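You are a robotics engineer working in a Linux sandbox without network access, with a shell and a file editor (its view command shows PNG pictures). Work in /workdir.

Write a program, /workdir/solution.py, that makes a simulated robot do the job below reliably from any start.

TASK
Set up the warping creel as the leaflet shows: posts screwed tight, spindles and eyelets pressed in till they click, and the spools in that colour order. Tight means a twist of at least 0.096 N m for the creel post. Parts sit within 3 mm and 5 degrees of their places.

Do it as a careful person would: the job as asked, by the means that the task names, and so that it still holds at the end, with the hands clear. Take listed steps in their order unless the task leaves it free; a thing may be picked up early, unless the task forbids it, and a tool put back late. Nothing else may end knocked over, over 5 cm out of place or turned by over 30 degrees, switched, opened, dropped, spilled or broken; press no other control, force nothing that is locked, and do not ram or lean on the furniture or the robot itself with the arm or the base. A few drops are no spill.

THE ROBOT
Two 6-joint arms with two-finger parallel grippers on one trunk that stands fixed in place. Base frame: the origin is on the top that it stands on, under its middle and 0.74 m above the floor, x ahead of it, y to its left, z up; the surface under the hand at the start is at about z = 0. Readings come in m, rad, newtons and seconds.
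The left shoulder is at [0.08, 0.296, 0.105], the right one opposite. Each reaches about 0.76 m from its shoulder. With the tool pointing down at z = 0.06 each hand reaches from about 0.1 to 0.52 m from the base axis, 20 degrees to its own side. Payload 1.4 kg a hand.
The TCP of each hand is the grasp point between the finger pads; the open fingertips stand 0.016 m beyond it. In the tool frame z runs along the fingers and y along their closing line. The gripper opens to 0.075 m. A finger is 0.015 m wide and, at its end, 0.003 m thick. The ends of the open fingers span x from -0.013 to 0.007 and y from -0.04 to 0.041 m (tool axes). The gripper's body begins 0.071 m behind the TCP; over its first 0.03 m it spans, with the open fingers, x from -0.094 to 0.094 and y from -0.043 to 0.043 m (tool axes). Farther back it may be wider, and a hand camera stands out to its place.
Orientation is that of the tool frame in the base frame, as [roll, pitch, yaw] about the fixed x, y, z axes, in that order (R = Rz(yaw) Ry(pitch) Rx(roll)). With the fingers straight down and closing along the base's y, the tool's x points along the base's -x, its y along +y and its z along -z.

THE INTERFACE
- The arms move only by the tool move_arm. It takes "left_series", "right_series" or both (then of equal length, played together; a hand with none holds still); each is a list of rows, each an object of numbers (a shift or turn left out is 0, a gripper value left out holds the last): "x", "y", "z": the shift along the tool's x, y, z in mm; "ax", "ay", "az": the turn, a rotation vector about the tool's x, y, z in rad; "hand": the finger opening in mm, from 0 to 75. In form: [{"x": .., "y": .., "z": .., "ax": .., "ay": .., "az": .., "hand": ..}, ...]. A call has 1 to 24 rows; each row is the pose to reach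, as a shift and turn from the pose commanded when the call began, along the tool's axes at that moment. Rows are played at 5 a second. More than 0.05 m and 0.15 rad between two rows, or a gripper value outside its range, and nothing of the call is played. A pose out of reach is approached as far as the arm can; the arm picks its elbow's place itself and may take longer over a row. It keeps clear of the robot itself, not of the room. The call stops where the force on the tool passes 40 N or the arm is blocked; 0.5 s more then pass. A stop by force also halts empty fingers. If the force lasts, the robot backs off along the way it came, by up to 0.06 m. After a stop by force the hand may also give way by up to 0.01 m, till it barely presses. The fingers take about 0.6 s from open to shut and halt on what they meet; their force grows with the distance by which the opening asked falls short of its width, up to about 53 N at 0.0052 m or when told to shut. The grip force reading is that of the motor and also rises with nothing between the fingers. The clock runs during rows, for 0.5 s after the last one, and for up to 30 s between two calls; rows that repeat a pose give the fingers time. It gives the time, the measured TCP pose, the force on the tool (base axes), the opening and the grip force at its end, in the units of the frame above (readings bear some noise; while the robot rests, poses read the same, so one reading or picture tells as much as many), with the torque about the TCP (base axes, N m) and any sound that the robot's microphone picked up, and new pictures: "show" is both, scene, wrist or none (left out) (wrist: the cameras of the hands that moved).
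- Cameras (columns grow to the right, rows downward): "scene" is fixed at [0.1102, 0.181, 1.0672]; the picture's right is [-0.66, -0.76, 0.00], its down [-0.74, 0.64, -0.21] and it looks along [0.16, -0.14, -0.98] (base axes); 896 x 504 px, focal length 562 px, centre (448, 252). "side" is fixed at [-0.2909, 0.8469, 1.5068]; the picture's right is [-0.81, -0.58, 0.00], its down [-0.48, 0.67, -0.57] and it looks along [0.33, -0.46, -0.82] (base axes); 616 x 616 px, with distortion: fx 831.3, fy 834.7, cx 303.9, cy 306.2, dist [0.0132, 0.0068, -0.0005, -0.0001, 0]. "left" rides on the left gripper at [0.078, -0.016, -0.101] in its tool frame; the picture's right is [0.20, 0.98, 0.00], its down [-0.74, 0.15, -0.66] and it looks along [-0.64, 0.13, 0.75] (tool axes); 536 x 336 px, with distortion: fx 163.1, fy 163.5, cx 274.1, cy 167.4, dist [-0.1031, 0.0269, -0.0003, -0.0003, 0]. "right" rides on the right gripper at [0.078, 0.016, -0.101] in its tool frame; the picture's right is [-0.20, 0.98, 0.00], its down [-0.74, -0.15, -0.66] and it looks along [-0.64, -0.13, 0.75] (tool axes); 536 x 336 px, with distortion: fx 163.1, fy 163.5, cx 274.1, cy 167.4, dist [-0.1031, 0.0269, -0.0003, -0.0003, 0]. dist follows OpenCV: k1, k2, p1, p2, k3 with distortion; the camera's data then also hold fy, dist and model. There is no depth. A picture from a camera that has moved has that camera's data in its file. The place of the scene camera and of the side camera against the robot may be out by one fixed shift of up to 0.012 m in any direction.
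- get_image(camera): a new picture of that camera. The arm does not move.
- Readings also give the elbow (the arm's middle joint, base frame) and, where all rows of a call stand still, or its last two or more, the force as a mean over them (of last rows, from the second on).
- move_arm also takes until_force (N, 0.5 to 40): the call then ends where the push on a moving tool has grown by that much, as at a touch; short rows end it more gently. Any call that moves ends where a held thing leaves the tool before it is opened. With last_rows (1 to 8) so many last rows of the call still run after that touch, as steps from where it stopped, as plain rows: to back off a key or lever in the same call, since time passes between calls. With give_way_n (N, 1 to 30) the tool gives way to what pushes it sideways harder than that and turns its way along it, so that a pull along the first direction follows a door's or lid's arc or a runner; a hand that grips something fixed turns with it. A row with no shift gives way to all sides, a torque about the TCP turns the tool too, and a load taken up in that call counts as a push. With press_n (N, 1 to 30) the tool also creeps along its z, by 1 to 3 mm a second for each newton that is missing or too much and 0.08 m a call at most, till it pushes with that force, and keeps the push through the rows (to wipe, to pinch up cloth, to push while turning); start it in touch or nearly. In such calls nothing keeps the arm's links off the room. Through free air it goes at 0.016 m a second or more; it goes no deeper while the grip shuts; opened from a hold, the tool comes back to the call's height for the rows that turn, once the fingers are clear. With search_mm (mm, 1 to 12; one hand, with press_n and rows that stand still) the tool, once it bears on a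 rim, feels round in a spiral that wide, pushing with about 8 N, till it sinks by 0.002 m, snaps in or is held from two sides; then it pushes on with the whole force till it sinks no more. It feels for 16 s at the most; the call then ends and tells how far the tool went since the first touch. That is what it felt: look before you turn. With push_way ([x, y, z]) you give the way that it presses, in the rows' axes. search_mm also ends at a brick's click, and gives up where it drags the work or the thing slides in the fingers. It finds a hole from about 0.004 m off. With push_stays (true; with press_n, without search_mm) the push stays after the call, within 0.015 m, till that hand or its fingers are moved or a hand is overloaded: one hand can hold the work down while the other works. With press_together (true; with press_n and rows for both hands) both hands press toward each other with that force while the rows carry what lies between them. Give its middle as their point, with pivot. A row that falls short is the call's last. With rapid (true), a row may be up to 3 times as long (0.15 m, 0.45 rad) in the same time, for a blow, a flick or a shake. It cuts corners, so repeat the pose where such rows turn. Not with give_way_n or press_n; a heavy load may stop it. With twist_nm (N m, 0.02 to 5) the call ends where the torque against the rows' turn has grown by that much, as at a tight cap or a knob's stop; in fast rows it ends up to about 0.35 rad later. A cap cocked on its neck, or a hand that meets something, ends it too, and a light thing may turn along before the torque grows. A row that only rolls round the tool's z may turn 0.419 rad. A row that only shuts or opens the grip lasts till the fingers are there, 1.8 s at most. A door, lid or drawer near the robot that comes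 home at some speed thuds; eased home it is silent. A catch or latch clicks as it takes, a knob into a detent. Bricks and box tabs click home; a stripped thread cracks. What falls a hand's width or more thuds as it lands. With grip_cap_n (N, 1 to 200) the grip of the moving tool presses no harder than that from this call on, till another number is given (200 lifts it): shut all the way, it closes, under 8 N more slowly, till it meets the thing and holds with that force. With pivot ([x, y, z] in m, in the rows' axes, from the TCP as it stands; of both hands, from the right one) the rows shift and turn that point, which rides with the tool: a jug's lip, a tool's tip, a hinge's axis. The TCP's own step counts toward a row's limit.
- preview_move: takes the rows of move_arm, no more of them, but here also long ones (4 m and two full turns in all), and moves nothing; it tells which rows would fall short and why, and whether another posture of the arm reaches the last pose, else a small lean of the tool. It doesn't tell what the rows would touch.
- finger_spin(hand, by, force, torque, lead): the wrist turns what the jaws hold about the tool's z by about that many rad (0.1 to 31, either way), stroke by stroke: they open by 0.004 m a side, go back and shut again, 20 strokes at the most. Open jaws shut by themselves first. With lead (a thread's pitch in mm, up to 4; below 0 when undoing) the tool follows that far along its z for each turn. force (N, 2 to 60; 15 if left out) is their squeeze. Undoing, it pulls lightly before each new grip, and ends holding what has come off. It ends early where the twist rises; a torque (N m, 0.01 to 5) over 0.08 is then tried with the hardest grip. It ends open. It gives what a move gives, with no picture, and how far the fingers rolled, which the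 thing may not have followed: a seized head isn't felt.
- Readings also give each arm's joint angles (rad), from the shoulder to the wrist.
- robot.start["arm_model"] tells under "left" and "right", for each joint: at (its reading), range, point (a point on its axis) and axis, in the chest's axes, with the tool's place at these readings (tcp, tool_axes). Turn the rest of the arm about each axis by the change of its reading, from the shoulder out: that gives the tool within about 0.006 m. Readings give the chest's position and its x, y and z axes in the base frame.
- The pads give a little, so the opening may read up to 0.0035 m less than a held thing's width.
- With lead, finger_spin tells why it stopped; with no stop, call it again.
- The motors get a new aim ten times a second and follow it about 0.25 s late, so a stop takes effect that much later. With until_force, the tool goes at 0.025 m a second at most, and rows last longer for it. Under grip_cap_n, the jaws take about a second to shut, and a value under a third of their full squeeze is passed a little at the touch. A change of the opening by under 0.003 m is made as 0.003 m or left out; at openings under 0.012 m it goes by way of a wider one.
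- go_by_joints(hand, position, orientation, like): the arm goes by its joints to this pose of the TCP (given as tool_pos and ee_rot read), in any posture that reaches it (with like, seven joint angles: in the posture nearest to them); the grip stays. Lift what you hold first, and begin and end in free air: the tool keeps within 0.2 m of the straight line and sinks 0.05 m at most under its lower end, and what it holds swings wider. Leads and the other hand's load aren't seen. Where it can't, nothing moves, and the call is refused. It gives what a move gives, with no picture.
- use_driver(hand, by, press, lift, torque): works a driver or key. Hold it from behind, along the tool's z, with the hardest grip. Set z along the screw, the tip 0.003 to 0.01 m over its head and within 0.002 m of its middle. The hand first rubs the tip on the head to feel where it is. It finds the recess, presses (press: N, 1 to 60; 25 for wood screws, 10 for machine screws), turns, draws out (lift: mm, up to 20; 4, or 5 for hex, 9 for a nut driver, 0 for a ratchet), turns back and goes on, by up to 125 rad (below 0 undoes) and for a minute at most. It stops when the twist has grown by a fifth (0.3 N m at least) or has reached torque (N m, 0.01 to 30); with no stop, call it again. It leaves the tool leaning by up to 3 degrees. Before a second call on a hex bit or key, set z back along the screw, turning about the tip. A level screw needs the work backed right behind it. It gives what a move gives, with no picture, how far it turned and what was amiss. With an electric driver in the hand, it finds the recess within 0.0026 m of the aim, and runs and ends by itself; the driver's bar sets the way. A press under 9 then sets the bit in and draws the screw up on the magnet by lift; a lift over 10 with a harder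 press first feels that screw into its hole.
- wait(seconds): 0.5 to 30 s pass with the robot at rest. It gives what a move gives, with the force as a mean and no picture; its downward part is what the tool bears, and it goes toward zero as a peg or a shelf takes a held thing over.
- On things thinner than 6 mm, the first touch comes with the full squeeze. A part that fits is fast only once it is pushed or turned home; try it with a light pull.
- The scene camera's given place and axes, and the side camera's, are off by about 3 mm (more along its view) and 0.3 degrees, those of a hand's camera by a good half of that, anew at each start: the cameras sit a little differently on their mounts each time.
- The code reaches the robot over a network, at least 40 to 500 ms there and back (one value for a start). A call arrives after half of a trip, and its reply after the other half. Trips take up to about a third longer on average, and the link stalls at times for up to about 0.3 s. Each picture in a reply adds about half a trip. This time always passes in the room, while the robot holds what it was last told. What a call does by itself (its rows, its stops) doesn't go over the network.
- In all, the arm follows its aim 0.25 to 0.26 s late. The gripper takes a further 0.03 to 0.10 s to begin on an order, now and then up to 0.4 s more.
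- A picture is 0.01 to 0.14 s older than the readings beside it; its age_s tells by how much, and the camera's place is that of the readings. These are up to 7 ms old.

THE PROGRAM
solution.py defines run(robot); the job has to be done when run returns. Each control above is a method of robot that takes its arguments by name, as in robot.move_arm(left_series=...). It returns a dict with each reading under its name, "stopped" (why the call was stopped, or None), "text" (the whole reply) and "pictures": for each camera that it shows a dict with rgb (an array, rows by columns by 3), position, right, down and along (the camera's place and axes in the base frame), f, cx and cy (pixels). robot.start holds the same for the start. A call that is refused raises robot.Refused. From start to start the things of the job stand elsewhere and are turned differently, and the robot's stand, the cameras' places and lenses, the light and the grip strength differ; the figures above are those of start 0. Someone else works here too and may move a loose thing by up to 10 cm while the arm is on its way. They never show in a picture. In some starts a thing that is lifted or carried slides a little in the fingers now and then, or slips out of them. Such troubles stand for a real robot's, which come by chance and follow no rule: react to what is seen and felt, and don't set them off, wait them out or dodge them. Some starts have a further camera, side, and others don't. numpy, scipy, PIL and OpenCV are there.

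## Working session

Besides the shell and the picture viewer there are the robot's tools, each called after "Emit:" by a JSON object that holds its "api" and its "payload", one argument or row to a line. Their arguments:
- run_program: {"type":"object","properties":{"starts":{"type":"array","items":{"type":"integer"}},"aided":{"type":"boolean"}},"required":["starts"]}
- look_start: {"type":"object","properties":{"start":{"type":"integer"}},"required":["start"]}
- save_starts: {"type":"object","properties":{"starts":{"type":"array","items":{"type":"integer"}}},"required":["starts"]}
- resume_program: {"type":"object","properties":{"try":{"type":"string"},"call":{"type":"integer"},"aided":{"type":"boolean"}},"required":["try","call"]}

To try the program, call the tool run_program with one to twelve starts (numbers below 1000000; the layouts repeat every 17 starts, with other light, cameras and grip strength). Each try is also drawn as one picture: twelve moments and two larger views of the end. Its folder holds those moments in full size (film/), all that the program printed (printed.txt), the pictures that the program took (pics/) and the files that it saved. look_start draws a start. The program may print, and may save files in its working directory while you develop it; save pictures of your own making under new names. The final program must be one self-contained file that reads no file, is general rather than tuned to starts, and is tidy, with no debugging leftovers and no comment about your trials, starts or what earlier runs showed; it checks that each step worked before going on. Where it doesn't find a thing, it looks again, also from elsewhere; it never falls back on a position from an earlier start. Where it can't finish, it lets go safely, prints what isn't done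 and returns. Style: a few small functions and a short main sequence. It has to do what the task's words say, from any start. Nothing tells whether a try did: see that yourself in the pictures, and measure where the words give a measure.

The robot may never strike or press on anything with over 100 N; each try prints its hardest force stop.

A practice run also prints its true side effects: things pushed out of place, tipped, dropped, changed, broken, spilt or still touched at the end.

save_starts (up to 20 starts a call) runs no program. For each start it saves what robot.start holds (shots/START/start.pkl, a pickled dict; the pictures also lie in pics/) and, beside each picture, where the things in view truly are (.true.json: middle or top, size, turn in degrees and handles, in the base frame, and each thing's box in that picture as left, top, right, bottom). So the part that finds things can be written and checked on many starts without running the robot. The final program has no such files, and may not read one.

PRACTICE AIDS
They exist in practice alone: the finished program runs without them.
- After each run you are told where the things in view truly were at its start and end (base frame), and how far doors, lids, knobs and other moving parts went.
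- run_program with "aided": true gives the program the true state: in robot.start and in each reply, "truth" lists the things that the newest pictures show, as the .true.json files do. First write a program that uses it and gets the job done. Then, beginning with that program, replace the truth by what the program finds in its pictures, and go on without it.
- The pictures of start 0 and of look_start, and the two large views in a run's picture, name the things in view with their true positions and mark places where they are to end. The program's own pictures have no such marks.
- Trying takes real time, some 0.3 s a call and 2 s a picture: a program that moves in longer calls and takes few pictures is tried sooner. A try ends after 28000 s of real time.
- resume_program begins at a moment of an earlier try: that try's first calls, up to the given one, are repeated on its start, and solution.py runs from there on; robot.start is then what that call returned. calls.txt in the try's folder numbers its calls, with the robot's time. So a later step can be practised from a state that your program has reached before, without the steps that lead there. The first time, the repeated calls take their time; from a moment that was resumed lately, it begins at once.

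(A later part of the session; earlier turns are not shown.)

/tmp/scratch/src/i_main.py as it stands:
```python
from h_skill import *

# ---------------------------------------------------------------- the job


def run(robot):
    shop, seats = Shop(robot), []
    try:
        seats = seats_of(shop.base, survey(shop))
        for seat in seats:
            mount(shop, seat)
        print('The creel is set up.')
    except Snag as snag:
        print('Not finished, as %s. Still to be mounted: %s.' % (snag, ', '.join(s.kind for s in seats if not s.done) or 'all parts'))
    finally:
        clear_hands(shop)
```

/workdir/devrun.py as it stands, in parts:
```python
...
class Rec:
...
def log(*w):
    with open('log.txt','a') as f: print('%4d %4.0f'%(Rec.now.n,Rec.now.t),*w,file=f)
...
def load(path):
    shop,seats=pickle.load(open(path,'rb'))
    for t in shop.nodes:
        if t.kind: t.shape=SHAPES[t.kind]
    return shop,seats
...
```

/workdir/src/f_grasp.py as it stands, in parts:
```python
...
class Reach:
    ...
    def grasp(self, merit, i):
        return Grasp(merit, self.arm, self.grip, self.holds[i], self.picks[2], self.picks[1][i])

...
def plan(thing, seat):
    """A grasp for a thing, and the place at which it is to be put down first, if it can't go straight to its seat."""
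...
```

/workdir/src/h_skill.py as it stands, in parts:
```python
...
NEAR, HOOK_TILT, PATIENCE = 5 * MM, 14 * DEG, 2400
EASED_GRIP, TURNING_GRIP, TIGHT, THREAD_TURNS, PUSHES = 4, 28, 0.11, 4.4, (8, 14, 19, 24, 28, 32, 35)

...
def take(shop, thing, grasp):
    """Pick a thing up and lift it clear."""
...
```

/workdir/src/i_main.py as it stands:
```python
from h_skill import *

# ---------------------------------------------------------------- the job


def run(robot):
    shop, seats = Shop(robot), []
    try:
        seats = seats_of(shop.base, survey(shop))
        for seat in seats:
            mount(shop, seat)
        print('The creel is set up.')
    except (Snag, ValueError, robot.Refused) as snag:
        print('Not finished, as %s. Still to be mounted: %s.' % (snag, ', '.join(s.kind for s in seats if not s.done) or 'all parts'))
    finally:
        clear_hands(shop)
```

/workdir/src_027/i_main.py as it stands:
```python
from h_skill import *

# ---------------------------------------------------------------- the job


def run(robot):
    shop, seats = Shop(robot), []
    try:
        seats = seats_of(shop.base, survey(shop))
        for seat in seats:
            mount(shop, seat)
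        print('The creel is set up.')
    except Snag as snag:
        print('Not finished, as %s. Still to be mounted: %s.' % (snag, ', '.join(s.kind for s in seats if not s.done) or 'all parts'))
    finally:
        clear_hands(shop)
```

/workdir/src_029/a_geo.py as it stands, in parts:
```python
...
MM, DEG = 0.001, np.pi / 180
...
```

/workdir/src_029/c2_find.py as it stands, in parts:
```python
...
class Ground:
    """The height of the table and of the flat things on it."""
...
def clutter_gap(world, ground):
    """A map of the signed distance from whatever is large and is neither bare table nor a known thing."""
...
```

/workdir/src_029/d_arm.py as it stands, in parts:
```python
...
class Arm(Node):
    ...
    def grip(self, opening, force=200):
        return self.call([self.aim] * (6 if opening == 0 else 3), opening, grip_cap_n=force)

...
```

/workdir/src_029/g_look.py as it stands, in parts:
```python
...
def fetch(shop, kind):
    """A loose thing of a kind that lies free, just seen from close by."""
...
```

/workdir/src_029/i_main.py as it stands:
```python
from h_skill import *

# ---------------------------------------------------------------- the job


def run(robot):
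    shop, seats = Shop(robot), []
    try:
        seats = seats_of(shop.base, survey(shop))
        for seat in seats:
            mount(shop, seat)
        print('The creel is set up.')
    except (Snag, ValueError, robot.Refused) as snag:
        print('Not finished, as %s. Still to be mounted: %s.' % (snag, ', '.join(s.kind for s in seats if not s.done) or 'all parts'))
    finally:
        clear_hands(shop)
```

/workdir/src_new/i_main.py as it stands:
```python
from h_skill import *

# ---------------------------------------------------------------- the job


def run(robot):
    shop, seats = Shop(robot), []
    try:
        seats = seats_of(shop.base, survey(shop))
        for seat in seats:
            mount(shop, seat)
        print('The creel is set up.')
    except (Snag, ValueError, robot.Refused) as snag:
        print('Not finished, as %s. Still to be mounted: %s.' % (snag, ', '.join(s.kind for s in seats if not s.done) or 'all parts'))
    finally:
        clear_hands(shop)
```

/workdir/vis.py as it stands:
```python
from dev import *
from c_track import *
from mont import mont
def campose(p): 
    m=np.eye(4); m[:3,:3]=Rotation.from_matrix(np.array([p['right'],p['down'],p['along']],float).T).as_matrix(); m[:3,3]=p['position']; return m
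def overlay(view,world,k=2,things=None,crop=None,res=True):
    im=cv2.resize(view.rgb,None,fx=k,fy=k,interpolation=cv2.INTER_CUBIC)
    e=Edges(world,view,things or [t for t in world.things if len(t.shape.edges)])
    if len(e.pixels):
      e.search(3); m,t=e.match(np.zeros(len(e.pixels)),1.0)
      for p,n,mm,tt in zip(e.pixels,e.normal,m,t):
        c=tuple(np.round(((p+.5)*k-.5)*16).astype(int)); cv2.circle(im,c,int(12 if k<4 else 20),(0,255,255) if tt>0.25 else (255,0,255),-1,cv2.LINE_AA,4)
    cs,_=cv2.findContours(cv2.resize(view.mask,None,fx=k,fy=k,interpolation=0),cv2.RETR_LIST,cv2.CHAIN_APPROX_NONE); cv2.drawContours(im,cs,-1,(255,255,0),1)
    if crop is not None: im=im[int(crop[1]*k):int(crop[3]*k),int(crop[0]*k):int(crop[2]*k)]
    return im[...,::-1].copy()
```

```bash
cd /workdir; grep -v -E 'locate|unfitted|push|reached|gripped' runs/032_start69/log.txt | cut -c1-100 | head -110
```

```text
 589 1308   eyelet [215.8 -50.3  17.6] right merit 2.8 [   9.8    0.    -5.3   -0.  -105.    -0. ] r
 603 1339   LETGO eyelet ('-185', 90) rail (0.193, 0)
 608 1350   eyelet [273.9 -71.1  17.5] right merit 13.8 [-9.2  0.   4.3  0.  95.   0. ] 
 621 1381    hover 0 0 [-1.5 -0.8 36.6] in hand [   2.4   -2.    13.3   -0.  -110.4    0. ]
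 622 1386      hook [-11.   -1.9] -1.7
 623 1388      hook [-13.   -1.9] -1.8
 624 1389      hook [-9.5 -0.6] -2.6
 625 1391      hook [-7.3  0.7] 4.3
 627 1394      eased [6.1 3.6 9.4] [-1.2 -8.4 -2.5] 18.2
 628 1395      sink [3.9 1.3 7.3] [-1.9 -8.  -4.4]
 629 1395 TRIAL (-1, 2, -2, 0) ok 11 eyelet ('7', 9) rail (0.193, 1)
 630 1397    down [5.2 1.5 7.4] [-1.4 -7.2 -2.9]
 634 1402   LETGO eyelet ('7', 9) rail (0.193, 0)
 635 1402    seated [ 0.  -0.   5.6 -0.  -0.   0. ] 1.417734936002014
 643 1422    press left lean 29 [ 0.   4.3  5.8  5.7 17.  -4.7]
 646 1425    !! ['heard: snap']
 654 1440   eyelet [216.5 -86.3  20. ] right merit 14.2 [-7.   0.   3.5  0.  90.   0. ] 
 668 1478    hover 0 0 [-0.7 -0.7 36.6] in hand [   7.3   -0.2    5.9   -0.  -105.7   -0.1]
 669 1482      hook [-10.6  -1.6] 1.7
 670 1484      hook [-10.7  -2. ] 2.4
 671 1485      hook [-8.7 -1.7] 1.9
 672 1487      hook [-7.7 -1.7] 1.8
 673 1488      hook [-3.4 -1.2] 1.8
 674 1490      hook [-0.  -0.4] 6.8
 676 1493      eased [-0.2  0.2  6.7] [ 0.1 -3.8 -0.9] 18.2
 677 1495      sink [ 1.8 -0.1  5.5] [-1.8 -6.5 -2.5]
 678 1495 TRIAL (-1, -2, 0, -2.5) ok 14 eyelet ('7', 14) rail (0.194, 7)
 679 1496    down [ 1.9 -0.2  5.4] [-2.5 -6.7 -2.7]
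 683 1500   LETGO eyelet ('7', 8) rail (0.193, 0)
 684 1500    seated [ 0.1 -0.   3.7 -0.   0.  -0. ] 1.2717503437825042
 691 1518    press left lean 29 [  0.    4.6   6.    7.4 -15.5   4.2]
 694 1522    !! ['heard: snap']
 702 1535   eyelet [180.7 -93.1  25. ] left merit 13.7 [ -7.4   0.   17.2   0.  155.    0. ] 
 716 1575    hover 0 0 [-0.2 -0.1 35. ] in hand [   1.5   -0.1   18.6    0.  -139.    -0.1]
 717 1580      hook [-8.7  0.6] -4.9
 718 1582      hook [-11.6   0.6] 0.6
 719 1584      hook [-11.1   0.4] -0.4
 720 1585      hook [-10.4   0.6] -0.9
 721 1587      hook [-8.5  1.5] -1.1
 722 1589      hook [-0.7 -0.7] 2.1
 723 1590      hook [3.5 0.3] 4.8
 725 1593      eased [-2.5 -0.8  9.3] [-1.2  1.4 -1.5] 18.2
 726 1595      sink [-2.1 -0.6  8.7] [-4.1  1.6  0.7]
 727 1597      sink [0.4 0.3 2.9] [-2.8 -1.   3. ]
 728 1597 TRIAL (1, 0, 0, 0) ok 15 eyelet ('4', 4) rail (0.193, 0)
 729 1598    down [ 0.5 -0.2  2.6] [ 1.5 -0.6  3.4]
 733 1602   LETGO eyelet ('1', 0) rail (0.193, 0)
 734 1602    seated [ 0.  -0.1  1.5  0.   0.1 -0. ] 2
 741 1618    press left lean 20 [ 0.   5.5  5.9  6.4  4.2 -1.2]
 744 1621    !! ['heard: snap']
 752 1637 SNAG the eyelet cannot be grasped 
 756 1650 SNAG the eyelet cannot be grasped 
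 760 1664 SNAG the eyelet cannot be grasped 
 764 1679   eyelet [176.2 -17.9  22.8] left merit 5.9 [-11.4   0.    9.4   0.  110.    0. ] 
 779 1720    rescued [('spool board', array([143.9,  23.8]), array([142.3,  95.7]))]
 786 1740    hover 0 0 [-0.1  1.  35.3] in hand [  2.9  -0.3  12.9  -0.  -95.2  -0.2]
 787 1744      hook [-7.6 -0.4] -3.4
 788 1746      hook [-6.9 -0.3] -2.8
 789 1747      hook [-1.9 -0.5] -1.6
 790 1749      hook [0.9 0.4] -1.4
 791 1751      hook [4.7 0.3] -3.6
 792 1752      hook [7.6 0.3] -3.6
 793 1754      hook [10.5  0.8] -2.0
 796 1759      hook [-8.6  2.3] -6.0
 797 1761      hook [-5.8  2.7] -3.0
 798 1763      hook [-2.2  2.6] -1.0
 799 1764      hook [0.6 2.8] -1.0
 800 1765      hook [5.5 3.5] -3.8
 801 1767      hook [7.5 3.1] -2.7
 802 1769      hook [9.9 3.2] -2.4
 805 1774      hook [-9.3 -1.1] -5.3
 806 1776      hook [-8.2 -0.7] -0.7
 807 1777      hook [-6.1 -0.3] 1.5
 808 1779      hook [-2.   2.8] 0.4
 809 1780      hook [-0.5  4.4] -0.4
 810 1782      hook [3.1 7.2] -0.7
 811 1784      hook [ 6.5 10.3] -1.5
 814 1788      hook [-10.    4.6] -4.1
 815 1790      hook [-6.9  4.3] -3.4
 816 1792      hook [-2.8  4.8] -0.8
 818 1795      eased [ 2.9  3.6 18.1] [-0.5  0.8 -2.4] 18.2
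 819 1798      sink [ 5.6  3.4 16.4] [-0.6 -0.8  3.5]
 820 1800      sink [ 7.7 -0.6 13.9] [-1.   2.2  2.5]
 821 1802      sink [ 3.3  4.2 17. ] [ 1.6 -1.5  2.7]
 822 1805      sink [ 6.1  1.8 14.2] [-2.3  0.8  0.2]
 825 1810      hook [-7.7 -3.6] -4.1
 826 1811      hook [-6.1 -4.1] -3.0
 827 1813      hook [-2.4 -4.1] -0.7
 828 1814      hook [ 1.6 -4.2] -1.7
 829 1816      hook [ 4.1 -3.8] -1.3
 830 1818      hook [ 6.5 -3.5] -1.6
 831 1819      hook [11.3 -4.2] -3.3
 836 1826    hover 0 1 [  6.  -10.6  18.2] in hand [  2.9  -0.3  12.9   0.  -95.2  -0.2]
 837 1830      hook [-7.7  2. ] -6.6
 838 1832      hook [-8.5  1.7] -1.3
 839 1834      hook [-5.7 -0.6] -1.8
 840 1835      hook [-3.4 -0.3] -2.3
 841 1837      hook [ 0.3 -1.2] -0.9
 842 1838      hook [ 2.4 -1.4] -0.1
 843 1840      hook [ 4.7 -1.5] -0.0
 846 1845      hook [-9.   3.6] -6.3
 847 1847      hook [-9.5  2.7] -1.9
 848 1848      hook [-6.7  2.5] -2.4
 849 1850      hook [-3.7  1. ] -2.1
 850 1852      hook [-0.8  1.1] -1.4
 851 1853      hook [1.9 1.1] -1.8
 852 1855      hook [5.4 1.7] -1.4
 855 1860      hook [-9.6 -2. ] -3.7
 856 1861      hook [-10.4  -1.9] -1.4
 857 1863      hook [-6.7 -3. ] -2.1
```

```bash
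cd /workdir; grep -v -E 'locate|unfitted|push|reached|gripped' runs/032_start69/log.txt | cut -c1-100 | awk '$1>857' | grep -v hook; python t15.py 032_69; python show.py 032_69 785-786 835-836 -z held -k 5 -c 4 -r 1
```

```text
 881 1901      eased [-6.2  3.7 10. ] [-0.5  0.  -2.3] 17.9
 882 1903      sink [ 2.4 -0.9 13.5] [-3.2  0.3 -1. ]
 883 1905      sink [ 4.5 -3.6 13.7] [-4.   0.9  1.3]
 884 1907      sink [-0.3 -0.5 16.2] [2.6 0.4 1.1]
 885 1910      sink [ 1.9 -2.2 13.6] [-1.2  3.9 -0.4]
 888 1912 TRIAL (1, 0, 0, 0) the eyelet does not go in 106 eyelet ('17', 7) rail (0.193, 0)
 888 1912 SNAG the eyelet does not go in 
 898 1931   LETGO eyelet ('-192', 90) rail (0.193, 0)
 902 1936   eyelet [183.8  88.7   9.9] left merit 13.8 [-9.   0.   3.5  0.  90.   0. ] 
 911 1957 STOP
032_69
621 hover true-model [-4.5 -1.2  1.5] true over home 38 tilt 15 model tilt 0 closing [-0.6  0.8] rail z 0.193
668 hover true-model [3.6 1.6 2.5] true over home 39 tilt 16 model tilt 0 closing [-0.3  0.9] rail z 0.193
716 hover true-model [3.3 0.1 0.9] true over home 36 tilt 16 model tilt 0 closing [-0.2  1. ] rail z 0.193
786 hover true-model [ 5.2 -4.  -2.4] true over home 33 tilt 19 model tilt 0 closing [0.6 0.8] rail z 0.193
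836 hover true-model [ 5.5 -3.4 -2.8] true over home 15 tilt 1 model tilt 14 closing [0.6 0.8] rail z 0.193
785 left True rai:26/63 pos:9/24 eye:4/11 eye:3/10 eye:3/18
786 right True bas:2/6 spi:21/55 rai:25/45 pos:3/8 pos:4/10 blu:5/15 red:1/11 whi:7/15 spi:2/6 spi:2/8 spi:3/10 eye:1/4 eye:1/5 eye:2/6 eye:1/6
835 left True rai:44/74 pos:18/33 spi:1/11 eye:4/12 eye:2/14
836 right True bas:4/9 spi:1/3 spo:25/37 rai:22/50 pos:5/17 pos:17/31 blu:3/14 red:4/17 yel:4/24 whi:7/15 spi:3/9 spi:3/9 spi:3/9 spi:3/10 eye:5/10 eye:5/10 eye:5/10 eye:1/6
```

```bash
cd /workdir; cat > solution.py <<'E'
import sys,os; sys.path[:0]=['/workdir']
import devrun
from devrun import *
from devrun import log
def run(robot):
    shop,seats=load('/workdir/runs/027_start69/ck10.pkl'); shop.robot.real=robot; Rec.now=shop.robot; shop.clutter=clutter_gap(shop,Ground(shop))
    thing=fetch(shop,'eyelet'); grasp,rest=plan(thing,seats[11]); take(shop,thing,grasp); arm=grasp.arm
    def show(w): log(w,'%.2f'%(arm.opening/MM),arm.reply[arm.side+'_grasp_force'])
    show('held')
    for f in (20,10,4,2,1,45,1,45):
        arm.grip(0,f); show('cap %d'%f)
    for d in (0.5,1,1.5):
        arm.grip(0,45); o=arm.opening; arm.grip(o+d*MM,45); show('open by %.1f'%d)
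    arm.grip(0,45); arm.grip(arm.opening+3*MM,2); show('open 3'); arm.grip(0,2); show('again 2')
E
```

```text
(no output)
```

Emit:
{"api": "resume_program", "payload": {
  "try": "027_start69",
  "call": 577,
  "aided": true
}}

```text
start 69: the program ran to its end; ended at 1374 s after 36 calls; force stops 0; side effects: none; picture: runs/033_start69/film.png
truly, at the start (base frame, m): warp spool middle [0.343, -0.179, 0.044], turned 102.0 degrees; warp spool middle [0.293, -0.036, 0.044], turned 129.0 degrees; warp spool middle [0.418, 0.044, 0.036], turned -88.0 degrees; warp spool middle [0.267, -0.155, 0.044], turned -90.0 degrees; guide rail middle [0.307, 0.576, 0.018], turned 0.0 degrees; creel spindle middle [0.401, 0.505, 0.019], turned -44.0 degrees; creel spindle middle [0.095, 0.441, 0.011], turned 98.0 degrees; creel spindle middle [0.308, 0.641, 0.016], turned 54.0 degrees; creel spindle middle [0.43, 0.35, 0.011], turned -58.0 degrees; creel post middle [0.352, 0.44, 0.104], turned -90.0 degrees; creel post middle [0.352, 0.51, 0.104], turned -90.0 degrees; guide eyelet middle [0.215, -0.042, 0.018], turned 70.0 degrees; guide eyelet middle [0.182, -0.087, 0.025], turned -90.0 degrees; guide eyelet middle [0.218, -0.082, 0.018], turned -156.0 degrees; guide eyelet middle [0.177, -0.011, 0.02], turned -34.0 degrees; towel middle [0.411, -0.362, 0.02], its own corners [[0.465, -0.448, 0.001], [0.46, -0.35, 0.001], [0.372, -0.295, 0.001], [0.344, -0.366, 0.001]], 17% lying open
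truly, at the end (base frame, m): warp spool middle [0.288, 0.298, 0.075], turned -161.0 degrees; warp spool middle [0.29, 0.232, 0.075], turned 44.0 degrees; warp spool middle [0.29, 0.166, 0.075], turned -118.0 degrees; warp spool middle [0.289, 0.1, 0.075], turned -163.0 degrees; guide rail middle [0.29, 0.199, 0.193], turned 90.0 degrees; creel spindle middle [0.289, 0.166, 0.072], turned 179.0 degrees; creel spindle middle [0.289, 0.1, 0.072], turned -156.0 degrees; creel spindle middle [0.29, 0.298, 0.072], turned -152.0 degrees; creel spindle middle [0.29, 0.232, 0.072], turned 81.0 degrees; creel post middle [0.289, 0.057, 0.109], turned -165.0 degrees; creel post middle [0.29, 0.341, 0.109], turned -156.0 degrees; guide eyelet middle [0.217, -0.043, 0.018], turned -20.0 degrees; guide eyelet middle [0.182, -0.087, 0.025], turned -90.0 degrees; guide eyelet middle [0.217, -0.079, 0.018], turned 114.0 degrees; guide eyelet middle [0.176, -0.011, 0.02], turned -34.0 degrees; spool board middle [0.287, -0.11, 0.013], turned -90.0 degrees
```

```bash
cd /workdir; tail -18 runs/033_start69/log.txt | cut -c1-120
```

```text
 585 1295    locate eyelet [174.  -16.1  19.6] [-0.9  0.3  0.3] 26 0.53
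 589 1321    locate eyelet [217.9 -87.   23.2] [0.9 0.3 0.3] 26 0.64
 593 1339    reached [0.7 0.6 2.1] [1.2 0.  4.1]
 594 1341    gripped 17.5 [ 0.9 -1.   1.6  0.2  0.1 -0. ]
 596 1343 held 17.50 40.3
 597 1346 cap 20 17.90 19.5
 598 1348 cap 10 17.90 13.5
 599 1350 cap 4 18.20 7.3
 600 1352 cap 2 18.20 6.0
 601 1353 cap 1 18.20 5.2
 602 1355 cap 45 17.50 42.7
 603 1357 cap 1 18.20 6.1
 604 1359 cap 45 17.50 42.5
 606 1362 open by 0.5 18.20 0.1
 608 1366 open by 1.0 0.00 28.9
 610 1369 open by 1.5 1.90 0.0
 612 1372 open 3 4.20 0.1
 613 1374 again 2 0.00 33.6
```

```bash
cd /workdir; sed -i 's/^EASED_GRIP, TURNING_GRIP, TIGHT, THREAD_TURNS, PUSHES = 4,/EASED_GRIP, TURNING_GRIP, TIGHT, THREAD_TURNS, PUSHES = 1,/' src/h_skill.py; cat t7.py; python t7.py eyelet 027_60 027_61 027_62 027_63 027_64 027_65 027_66 027_67 027_69 032_69 031_69 2>&1 | cut -c1-150
```

```text
"""each plan / snag with the nearest true part"""
from show import *
import re
for run in sys.argv[2:]:
    d=rundir(run); L=looks(d); kind=sys.argv[1]; last=None
    for l in open(d+'/log.txt'):
        m=re.match(r' *(\d+) +\d+ +locate %s \[(.*?)\] \[(.*?)\] (.*)'%kind,l)
        if m: last=m
        if last and (re.search(r'SNAG.*(grasp|missed|round|made out)',l) and kind in l or re.search(r' %s \[.*merit'%kind,l)):
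            n=int(last[1]); T=[r for r in L if r['n']<=n and r['truth']]; R=T[-1]
            B=[t for r in T for t in r['truth'] if t['name']=='creel base'][-1]; b=[t[1] for t in R['things'] if t[0]=='base'][0]
            off=(b[:3,3]-B['centre'])*[1,1,0]
            m2=re.search(r' %s \[(.*?)\] (.*?) \['%kind,l)
            ax=np.array(last[3].split(),float); p=np.array(last[2].split(),float)/1000+ax*SHAPES[kind].bounds.mean(0)[2]
            if m2: p=np.array(m2[1].split(),float)/1000
            U=[t for r in T[-6:][::-1] for t in r['truth'] if kind in t['name'] and 'board' not in t['name']]
            if not U: continue
            u=min(U,key=lambda u:round(norm(u['centre']+off-p),3))
            print(run,l[:4],(p*1000).round().astype(int),ax,last[4],'| err',((p-off-u['centre'])*1000).round().astype(int),'tilt',u['tilt'],'yaw',u['yaw'],'|',m2[2]+' rest'*('rest' in l) if m2 else l[10:].strip())
027_60  736 [ 278 -281   17] [-0.1  1.   0.3] 6 0.46 | err [ 0 -1 -1] tilt 90 yaw -156.0 | right merit 13.8
027_60  781 [ 231 -327   25] [-0.9 -0.3  0.3] 4 0.47 | err [ 1 -1  0] tilt 0 yaw -91.0 | right merit 13.4
027_60  823 [ 391 -307   17] [ 0.2 -0.9  0.3] 8 0.40 | err [ 1 -1 -1] tilt 90 yaw -99.0 | right merit 13.1
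027_60  874 [ 275 -181   17] [-0.1 -1.   0.3] 20 0.43 | err [ 0  0 -1] tilt 90 yaw -2.0 | right merit 9.7
027_61  681 [170  41  17] [-0.9  0.3  0.3] 4 0.34 | err [ 1  0 -1] tilt 90 yaw -31.0 | right merit 4.5 rest
027_61  700 [218  14  17] [-0.7  0.7 -0. ] 4 0.38 | err [ 1 -1  0] tilt 74 yaw -70.0 | right merit 14.0
027_61  744 [176  88  19] [-0.8  0.6  0.3] 5 0.48 | err [ 0 -2  0] tilt 56 yaw -136.0 | left merit 10.0 rest
027_61  761 [252  47  17] [-1.   0.3  0. ] 7 0.38 | err [2 0 0] tilt 74 yaw 7.0 | right merit 13.1
027_61  803 [314   3  18] [0. 0. 1.] 3 0.33 | err [1 0 0] tilt 90 yaw -26.0 | left merit 13.9
027_61  865 [ 145 -111   20] [-0.9 -0.3  0.3] 17 0.41 | err [ 3 -1  0] tilt 84 yaw 85.0 | right merit 6.5 rest
027_61  882 [239 -65  17] [-0.9 -0.4  0. ] 21 0.51 | err [ 1  0 -1] tilt 90 yaw 116.0 | left merit 13.8
027_62  651 [238 -31   9] [-0.5 -0.8  0.3] 4 0.31 | err [ 0  0 -1] tilt 90 yaw 178.0 | left merit 8.3 rest
027_62  672 [180 -12  10] [ 0.9  0.3 -0. ] 2 0.29 | err [ 1  0 -1] tilt 90 yaw 139.0 | right merit 13.8
027_62  713 [294 -26   9] [0.7 0.7 0.3] 12 0.39 | err [ 0 -1  0] tilt 90 yaw 92.0 | left merit 8.2 rest
027_62  719 [294 -25   9] [-0.5  0.8  0.3] 8 0.33 | err [ 0 -1  0] tilt 90 yaw 92.0 | left merit 8.3 rest
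027_62  740 [ 322 -116   17] [1.  0.1 0. ] 21 0.50 | err [ 1 -1 -1] tilt 90 yaw 15.0 | right merit 13.8
027_62  783 [ 279 -120   17] [0. 0. 1.] 15 0.49 | err [ 1 -1 -1] tilt 90 yaw 145.0 | left merit 13.5
027_62  826 [ 271 -185   20] [1.  0.1 0.3] 18 0.40 | err [ 1 -1  2] tilt 90 yaw 92.0 | right merit 14.5
027_63  650 [169 137  24] [-0.5  0.8  0.3] 5 0.38 | err [ 1 -1  2] tilt 96 yaw -148.0 | left merit 8.0 rest
027_63  667 [181 228   9] [ 0.4 -0.9 -0. ] 9 0.40 | err [ 0 -1 -1] tilt 90 yaw -16.0 | left merit 14.1
027_63  730 [183   9  25] [0. 0. 1.] 7 0.39 | err [ 2 -2  0] tilt 0 yaw -90.0 | left merit 13.8
027_63  846 [407 -40  17] [0. 0. 1.] 15 0.49 | err [ 1 -1  0] tilt 74 yaw 56.0 | left merit 13.7
027_63  931 [266  24  18] [0.6 0.8 0. ] 13 0.34 | err [2 0 0] tilt 90 yaw 140.0 | right merit 13.8
027_64  705 [215 -12   9] [-0.7  0.6  0.3] 7 0.32 | err [-1  1  0] tilt 90 yaw -16.0 | left merit 6.8 rest
027_64  724 [142  37  10] [-0.5  0.8  0.3] 6 0.39 | err [-1  1  1] tilt 90 yaw 45.0 | left merit 13.8
027_64  767 [191 -36  10] [-0.8  0.6  0.3] 7 0.43 | err [-1  0  2] tilt 90 yaw -132.0 | right merit 10.6
027_64  820 [ 345 -252   18] [0. 0. 1.] 11 0.38 | err [-1 -1  0] tilt 90 yaw 88.0 | right merit 9.9 rest
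027_64  837 [ 324 -175   17] [ 0.8 -0.6  0.3] 18 0.35 | err [-1  0  0] tilt 74 yaw 61.0 | right merit 14.3
027_64  880 [ 253 -239   17] [ 0.8 -0.6  0.3] 16 0.39 | err [-1  0  0] tilt 74 yaw 50.0 | right merit 14.0
027_65  656 [216 145   9] [0.1 1.  0.3] 10 0.34 | err [ 0  0 -1] tilt 90 yaw -128.0 | right merit 12.3
027_65  944 [214   8  18] [-0.7  0.7  0.3] 5 0.30 | err [ 2 -1  0] tilt 90 yaw -179.0 | right merit -2.2 rest
027_65 1317 [255 -20  18] [1.  0.2 0. ] 10 0.44 | err [ 1 -1  0] tilt 90 yaw -34.0 | left merit 13.8
027_65 2887 [213 -81  18] [-0.9  0.3  0.3] 3 0.29 | err [ 3 -2  0] tilt 90 yaw 2.0 | right merit 1.5 rest
027_66  628 [226  86  19] [-0.4  0.9  0.3] 7 0.39 | err [-1  0  2] tilt 90 yaw 48.0 | left merit 9.4
027_66  670 [193  67  25] [-0.8  0.3  0.5] 4 0.40 | err [0 0 0] tilt 0 yaw -85.0 | left merit 13.4
027_66  712 [213 142  20] [-0.6  0.8 -0. ] 3 0.37 | err [-1  0  2] tilt 63 yaw -78.0 | left merit 5.8 rest
027_66  730 [253 110  17] [0.2 1.  0. ] 6 0.39 | err [-1 -1 -1] tilt 90 yaw 88.0 | left merit 13.8
027_66  868 [236 -26  17] [ 0.1 -1.   0.3] 13 0.32 | err [-1 -1 -1] tilt 90 yaw 5.0 | left merit 5.7
027_66  973 [390 283   9] [ 0.2 -0.9  0.3] 29 0.67 | err [ 1 -1  0] tilt 74 yaw 64.0 | left merit 14.3
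027_67  641 [234  14  10] [0.4 0.9 0.3] 6 0.37 | err [-1  0 -1] tilt 90 yaw -3.0 | right merit 8.3 rest
027_67  664 [228 138  10] [0. 0. 1.] 6 0.39 | err [0 0 0] tilt 90 yaw -174.0 | left merit 13.9
027_67  706 [303 -88  17] [-0.9  0.4  0. ] 18 0.42 | err [-1 -1 -1] tilt 90 yaw 76.0 | right merit 13.7
027_67  751 [ 332 -197   17] [0.9 0.3 0.3] 21 0.45 | err [-1  0  0] tilt 74 yaw 99.0 | right merit 14.2
027_67  793 [ 272 -152   17] [-0.9  0.3  0.3] 18 0.45 | err [-2  0 -1] tilt 90 yaw 68.0 | right merit 8.5 rest
027_67  797 [ 273 -152   17] [-0.9  0.3  0.3] 18 0.45 | err [-1  0 -1] tilt 90 yaw 68.0 | SNAG the fingers missed the eyelet
027_67  803 [ 273 -151   17] [-0.9  0.3  0. ] 24 0.50 | err [-2  0  0] tilt 90 yaw 70.0 | right merit 8.4 rest
027_67  807 [ 273 -151   18] [-0.9  0.3  0. ] 24 0.50 | err [0 1 0] tilt 90 yaw 68.0 | SNAG the fingers missed the eyelet
027_67  813 [ 273 -151   17] [-0.9  0.4 -0. ] 20 0.53 | err [-2  0  0] tilt 90 yaw 70.0 | right merit 8.4 rest
027_67  817 [ 273 -150   18] [-0.9  0.4 -0. ] 20 0.53 | err [-1  0  1] tilt 90 yaw 70.0 | SNAG the fingers missed the eyelet
027_67  823 [ 274 -151   17] [0. 0. 1.] 14 0.46 | err [-1  0  0] tilt 90 yaw 70.0 | left merit 8.2 rest
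027_67  830 [ 269 -149    7] [0. 0. 1.] 14 0.46 | err [ -5   2 -10] tilt 90 yaw 70.0 | SNAG the fingers missed the eyelet
027_69  596 [216 -50  17] [-0.3 -0.9  0. ] 23 0.55 | err [-1 -1 -1] tilt 90 yaw -20.0 | right merit 2.7 rest
027_69  613 [268 -72  18] [ 0.6 -0.8  0.3] 20 0.44 | err [ 0 -1  0] tilt 90 yaw -137.0 | right merit 13.8
027_69  657 [182 -94  25] [0. 0. 1.] 23 0.78 | err [0 0 0] tilt 0 yaw -90.0 | left merit 13.6
027_69  703 [217 -87  18] [0. 0. 1.] 14 0.47 | err [-2 -3  0] tilt 90 yaw 114.0 | right merit 13.9
027_69  749 [177 -18  18] [-1.   0.3 -0. ] 14 0.46 | err [ 1  1 -2] tilt 77 yaw -36.0 | SNAG the eyelet cannot be grasped
027_69  753 [177 -19  23] [-0.9  0.4 -0. ] 15 0.42 | err [ 1 -1  3] tilt 77 yaw -36.0 | SNAG the eyelet cannot be grasped
027_69  757 [178 -18  18] [-0.9  0.4  0. ] 16 0.45 | err [ 2  1 -2] tilt 77 yaw -36.0 | SNAG the eyelet cannot be grasped
027_69  761 [176 -17  19] [-1.   0.1  0.3] 15 0.43 | err [ 0  1 -1] tilt 77 yaw -36.0 | SNAG the eyelet cannot be grasped
027_69  765 [177 -16  19] [-1.   0.2  0. ] 16 0.43 | err [ 1  2 -1] tilt 77 yaw -36.0 | SNAG the eyelet cannot be grasped
027_69  769 [177 -17  18] [-1.   0.2  0. ] 17 0.41 | err [ 1  1 -2] tilt 77 yaw -36.0 | SNAG the eyelet cannot be grasped
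027_69  773 [168 -15   7] [-1.   0.2  0. ] 16 0.42 | err [ -8   3 -13] tilt 77 yaw -36.0 | left merit 7.3
027_69  825 [408 201  10] [0.1 1.  0.3] 27 0.62 | err [ 0  0 -1] tilt 90 yaw 174.0 | left merit 13.9
Traceback (most recent call last):
  File "/workdir/t7.py", line 11, in <module>
    B=[t for r in T for t in r['truth'] if t['name']=='creel base'][-1]; b=[t[1] for t in R['things'] if t[0]=='base'][0]
      ~~~~~~~~~~~~~~~~~~~~~~~~~~~~~~~~~~~~~~~~~~~~~~~~~~~~~~~~~~~~~^^^^
IndexError: list index out of range
```

```bash
cd /workdir; ls; ls src; wc -l src/*
```

```text
__pycache__
aid.py
arm0.py
b1.py
b2.py
b3.py
b4.py
b4.sh
b5.py
bench_eye.py
build.py
built_029.py
cam.py
cmp.py
d1.py
d10.py
d11.py
d12.py
d13.py
d2.py
d3.py
d4.py
d5.py
d6.py
d7.py
d8.py
d9.py
data
dev.py
devrun.py
dims.py
ds.py
e1.py
e2.py
e3.py
e4.py
e5.py
e6.py
e7.py
ed.py
gv.py
kin.py
lab.py
last.sh
lc.sh
lg.sh
mont.py
mv.py
old_g_skill.txt
ov.py
p1.py
p2.py
p3.py
p4.py
p5.py
p6.py
pics
runs
shots
show.py
solution.py
src
src_019
src_027
src_029
st.py
start0
stub.py
study.py
study2.py
study3.py
study4.py
study5.py
t1.py
t10.py
t11.py
t12.py
t13.py
t14.py
t15.py
t2.py
t3.py
t4.py
t5.py
t6.py
t7.py
t8.py
t9.py
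tr.py
v
vis.py
__pycache__
a_geo.py
b_shape.py
c2_find.py
c_track.py
d_arm.py
e_plan.py
f_grasp.py
g_look.py
h_skill.py
i_main.py
      0 src/__pycache__
    102 src/a_geo.py
    218 src/b_shape.py
    252 src/c2_find.py
    344 src/c_track.py
    195 src/d_arm.py
    179 src/e_plan.py
    218 src/f_grasp.py
    296 src/g_look.py
    440 src/h_skill.py
     16 src/i_main.py
   2260 total
```

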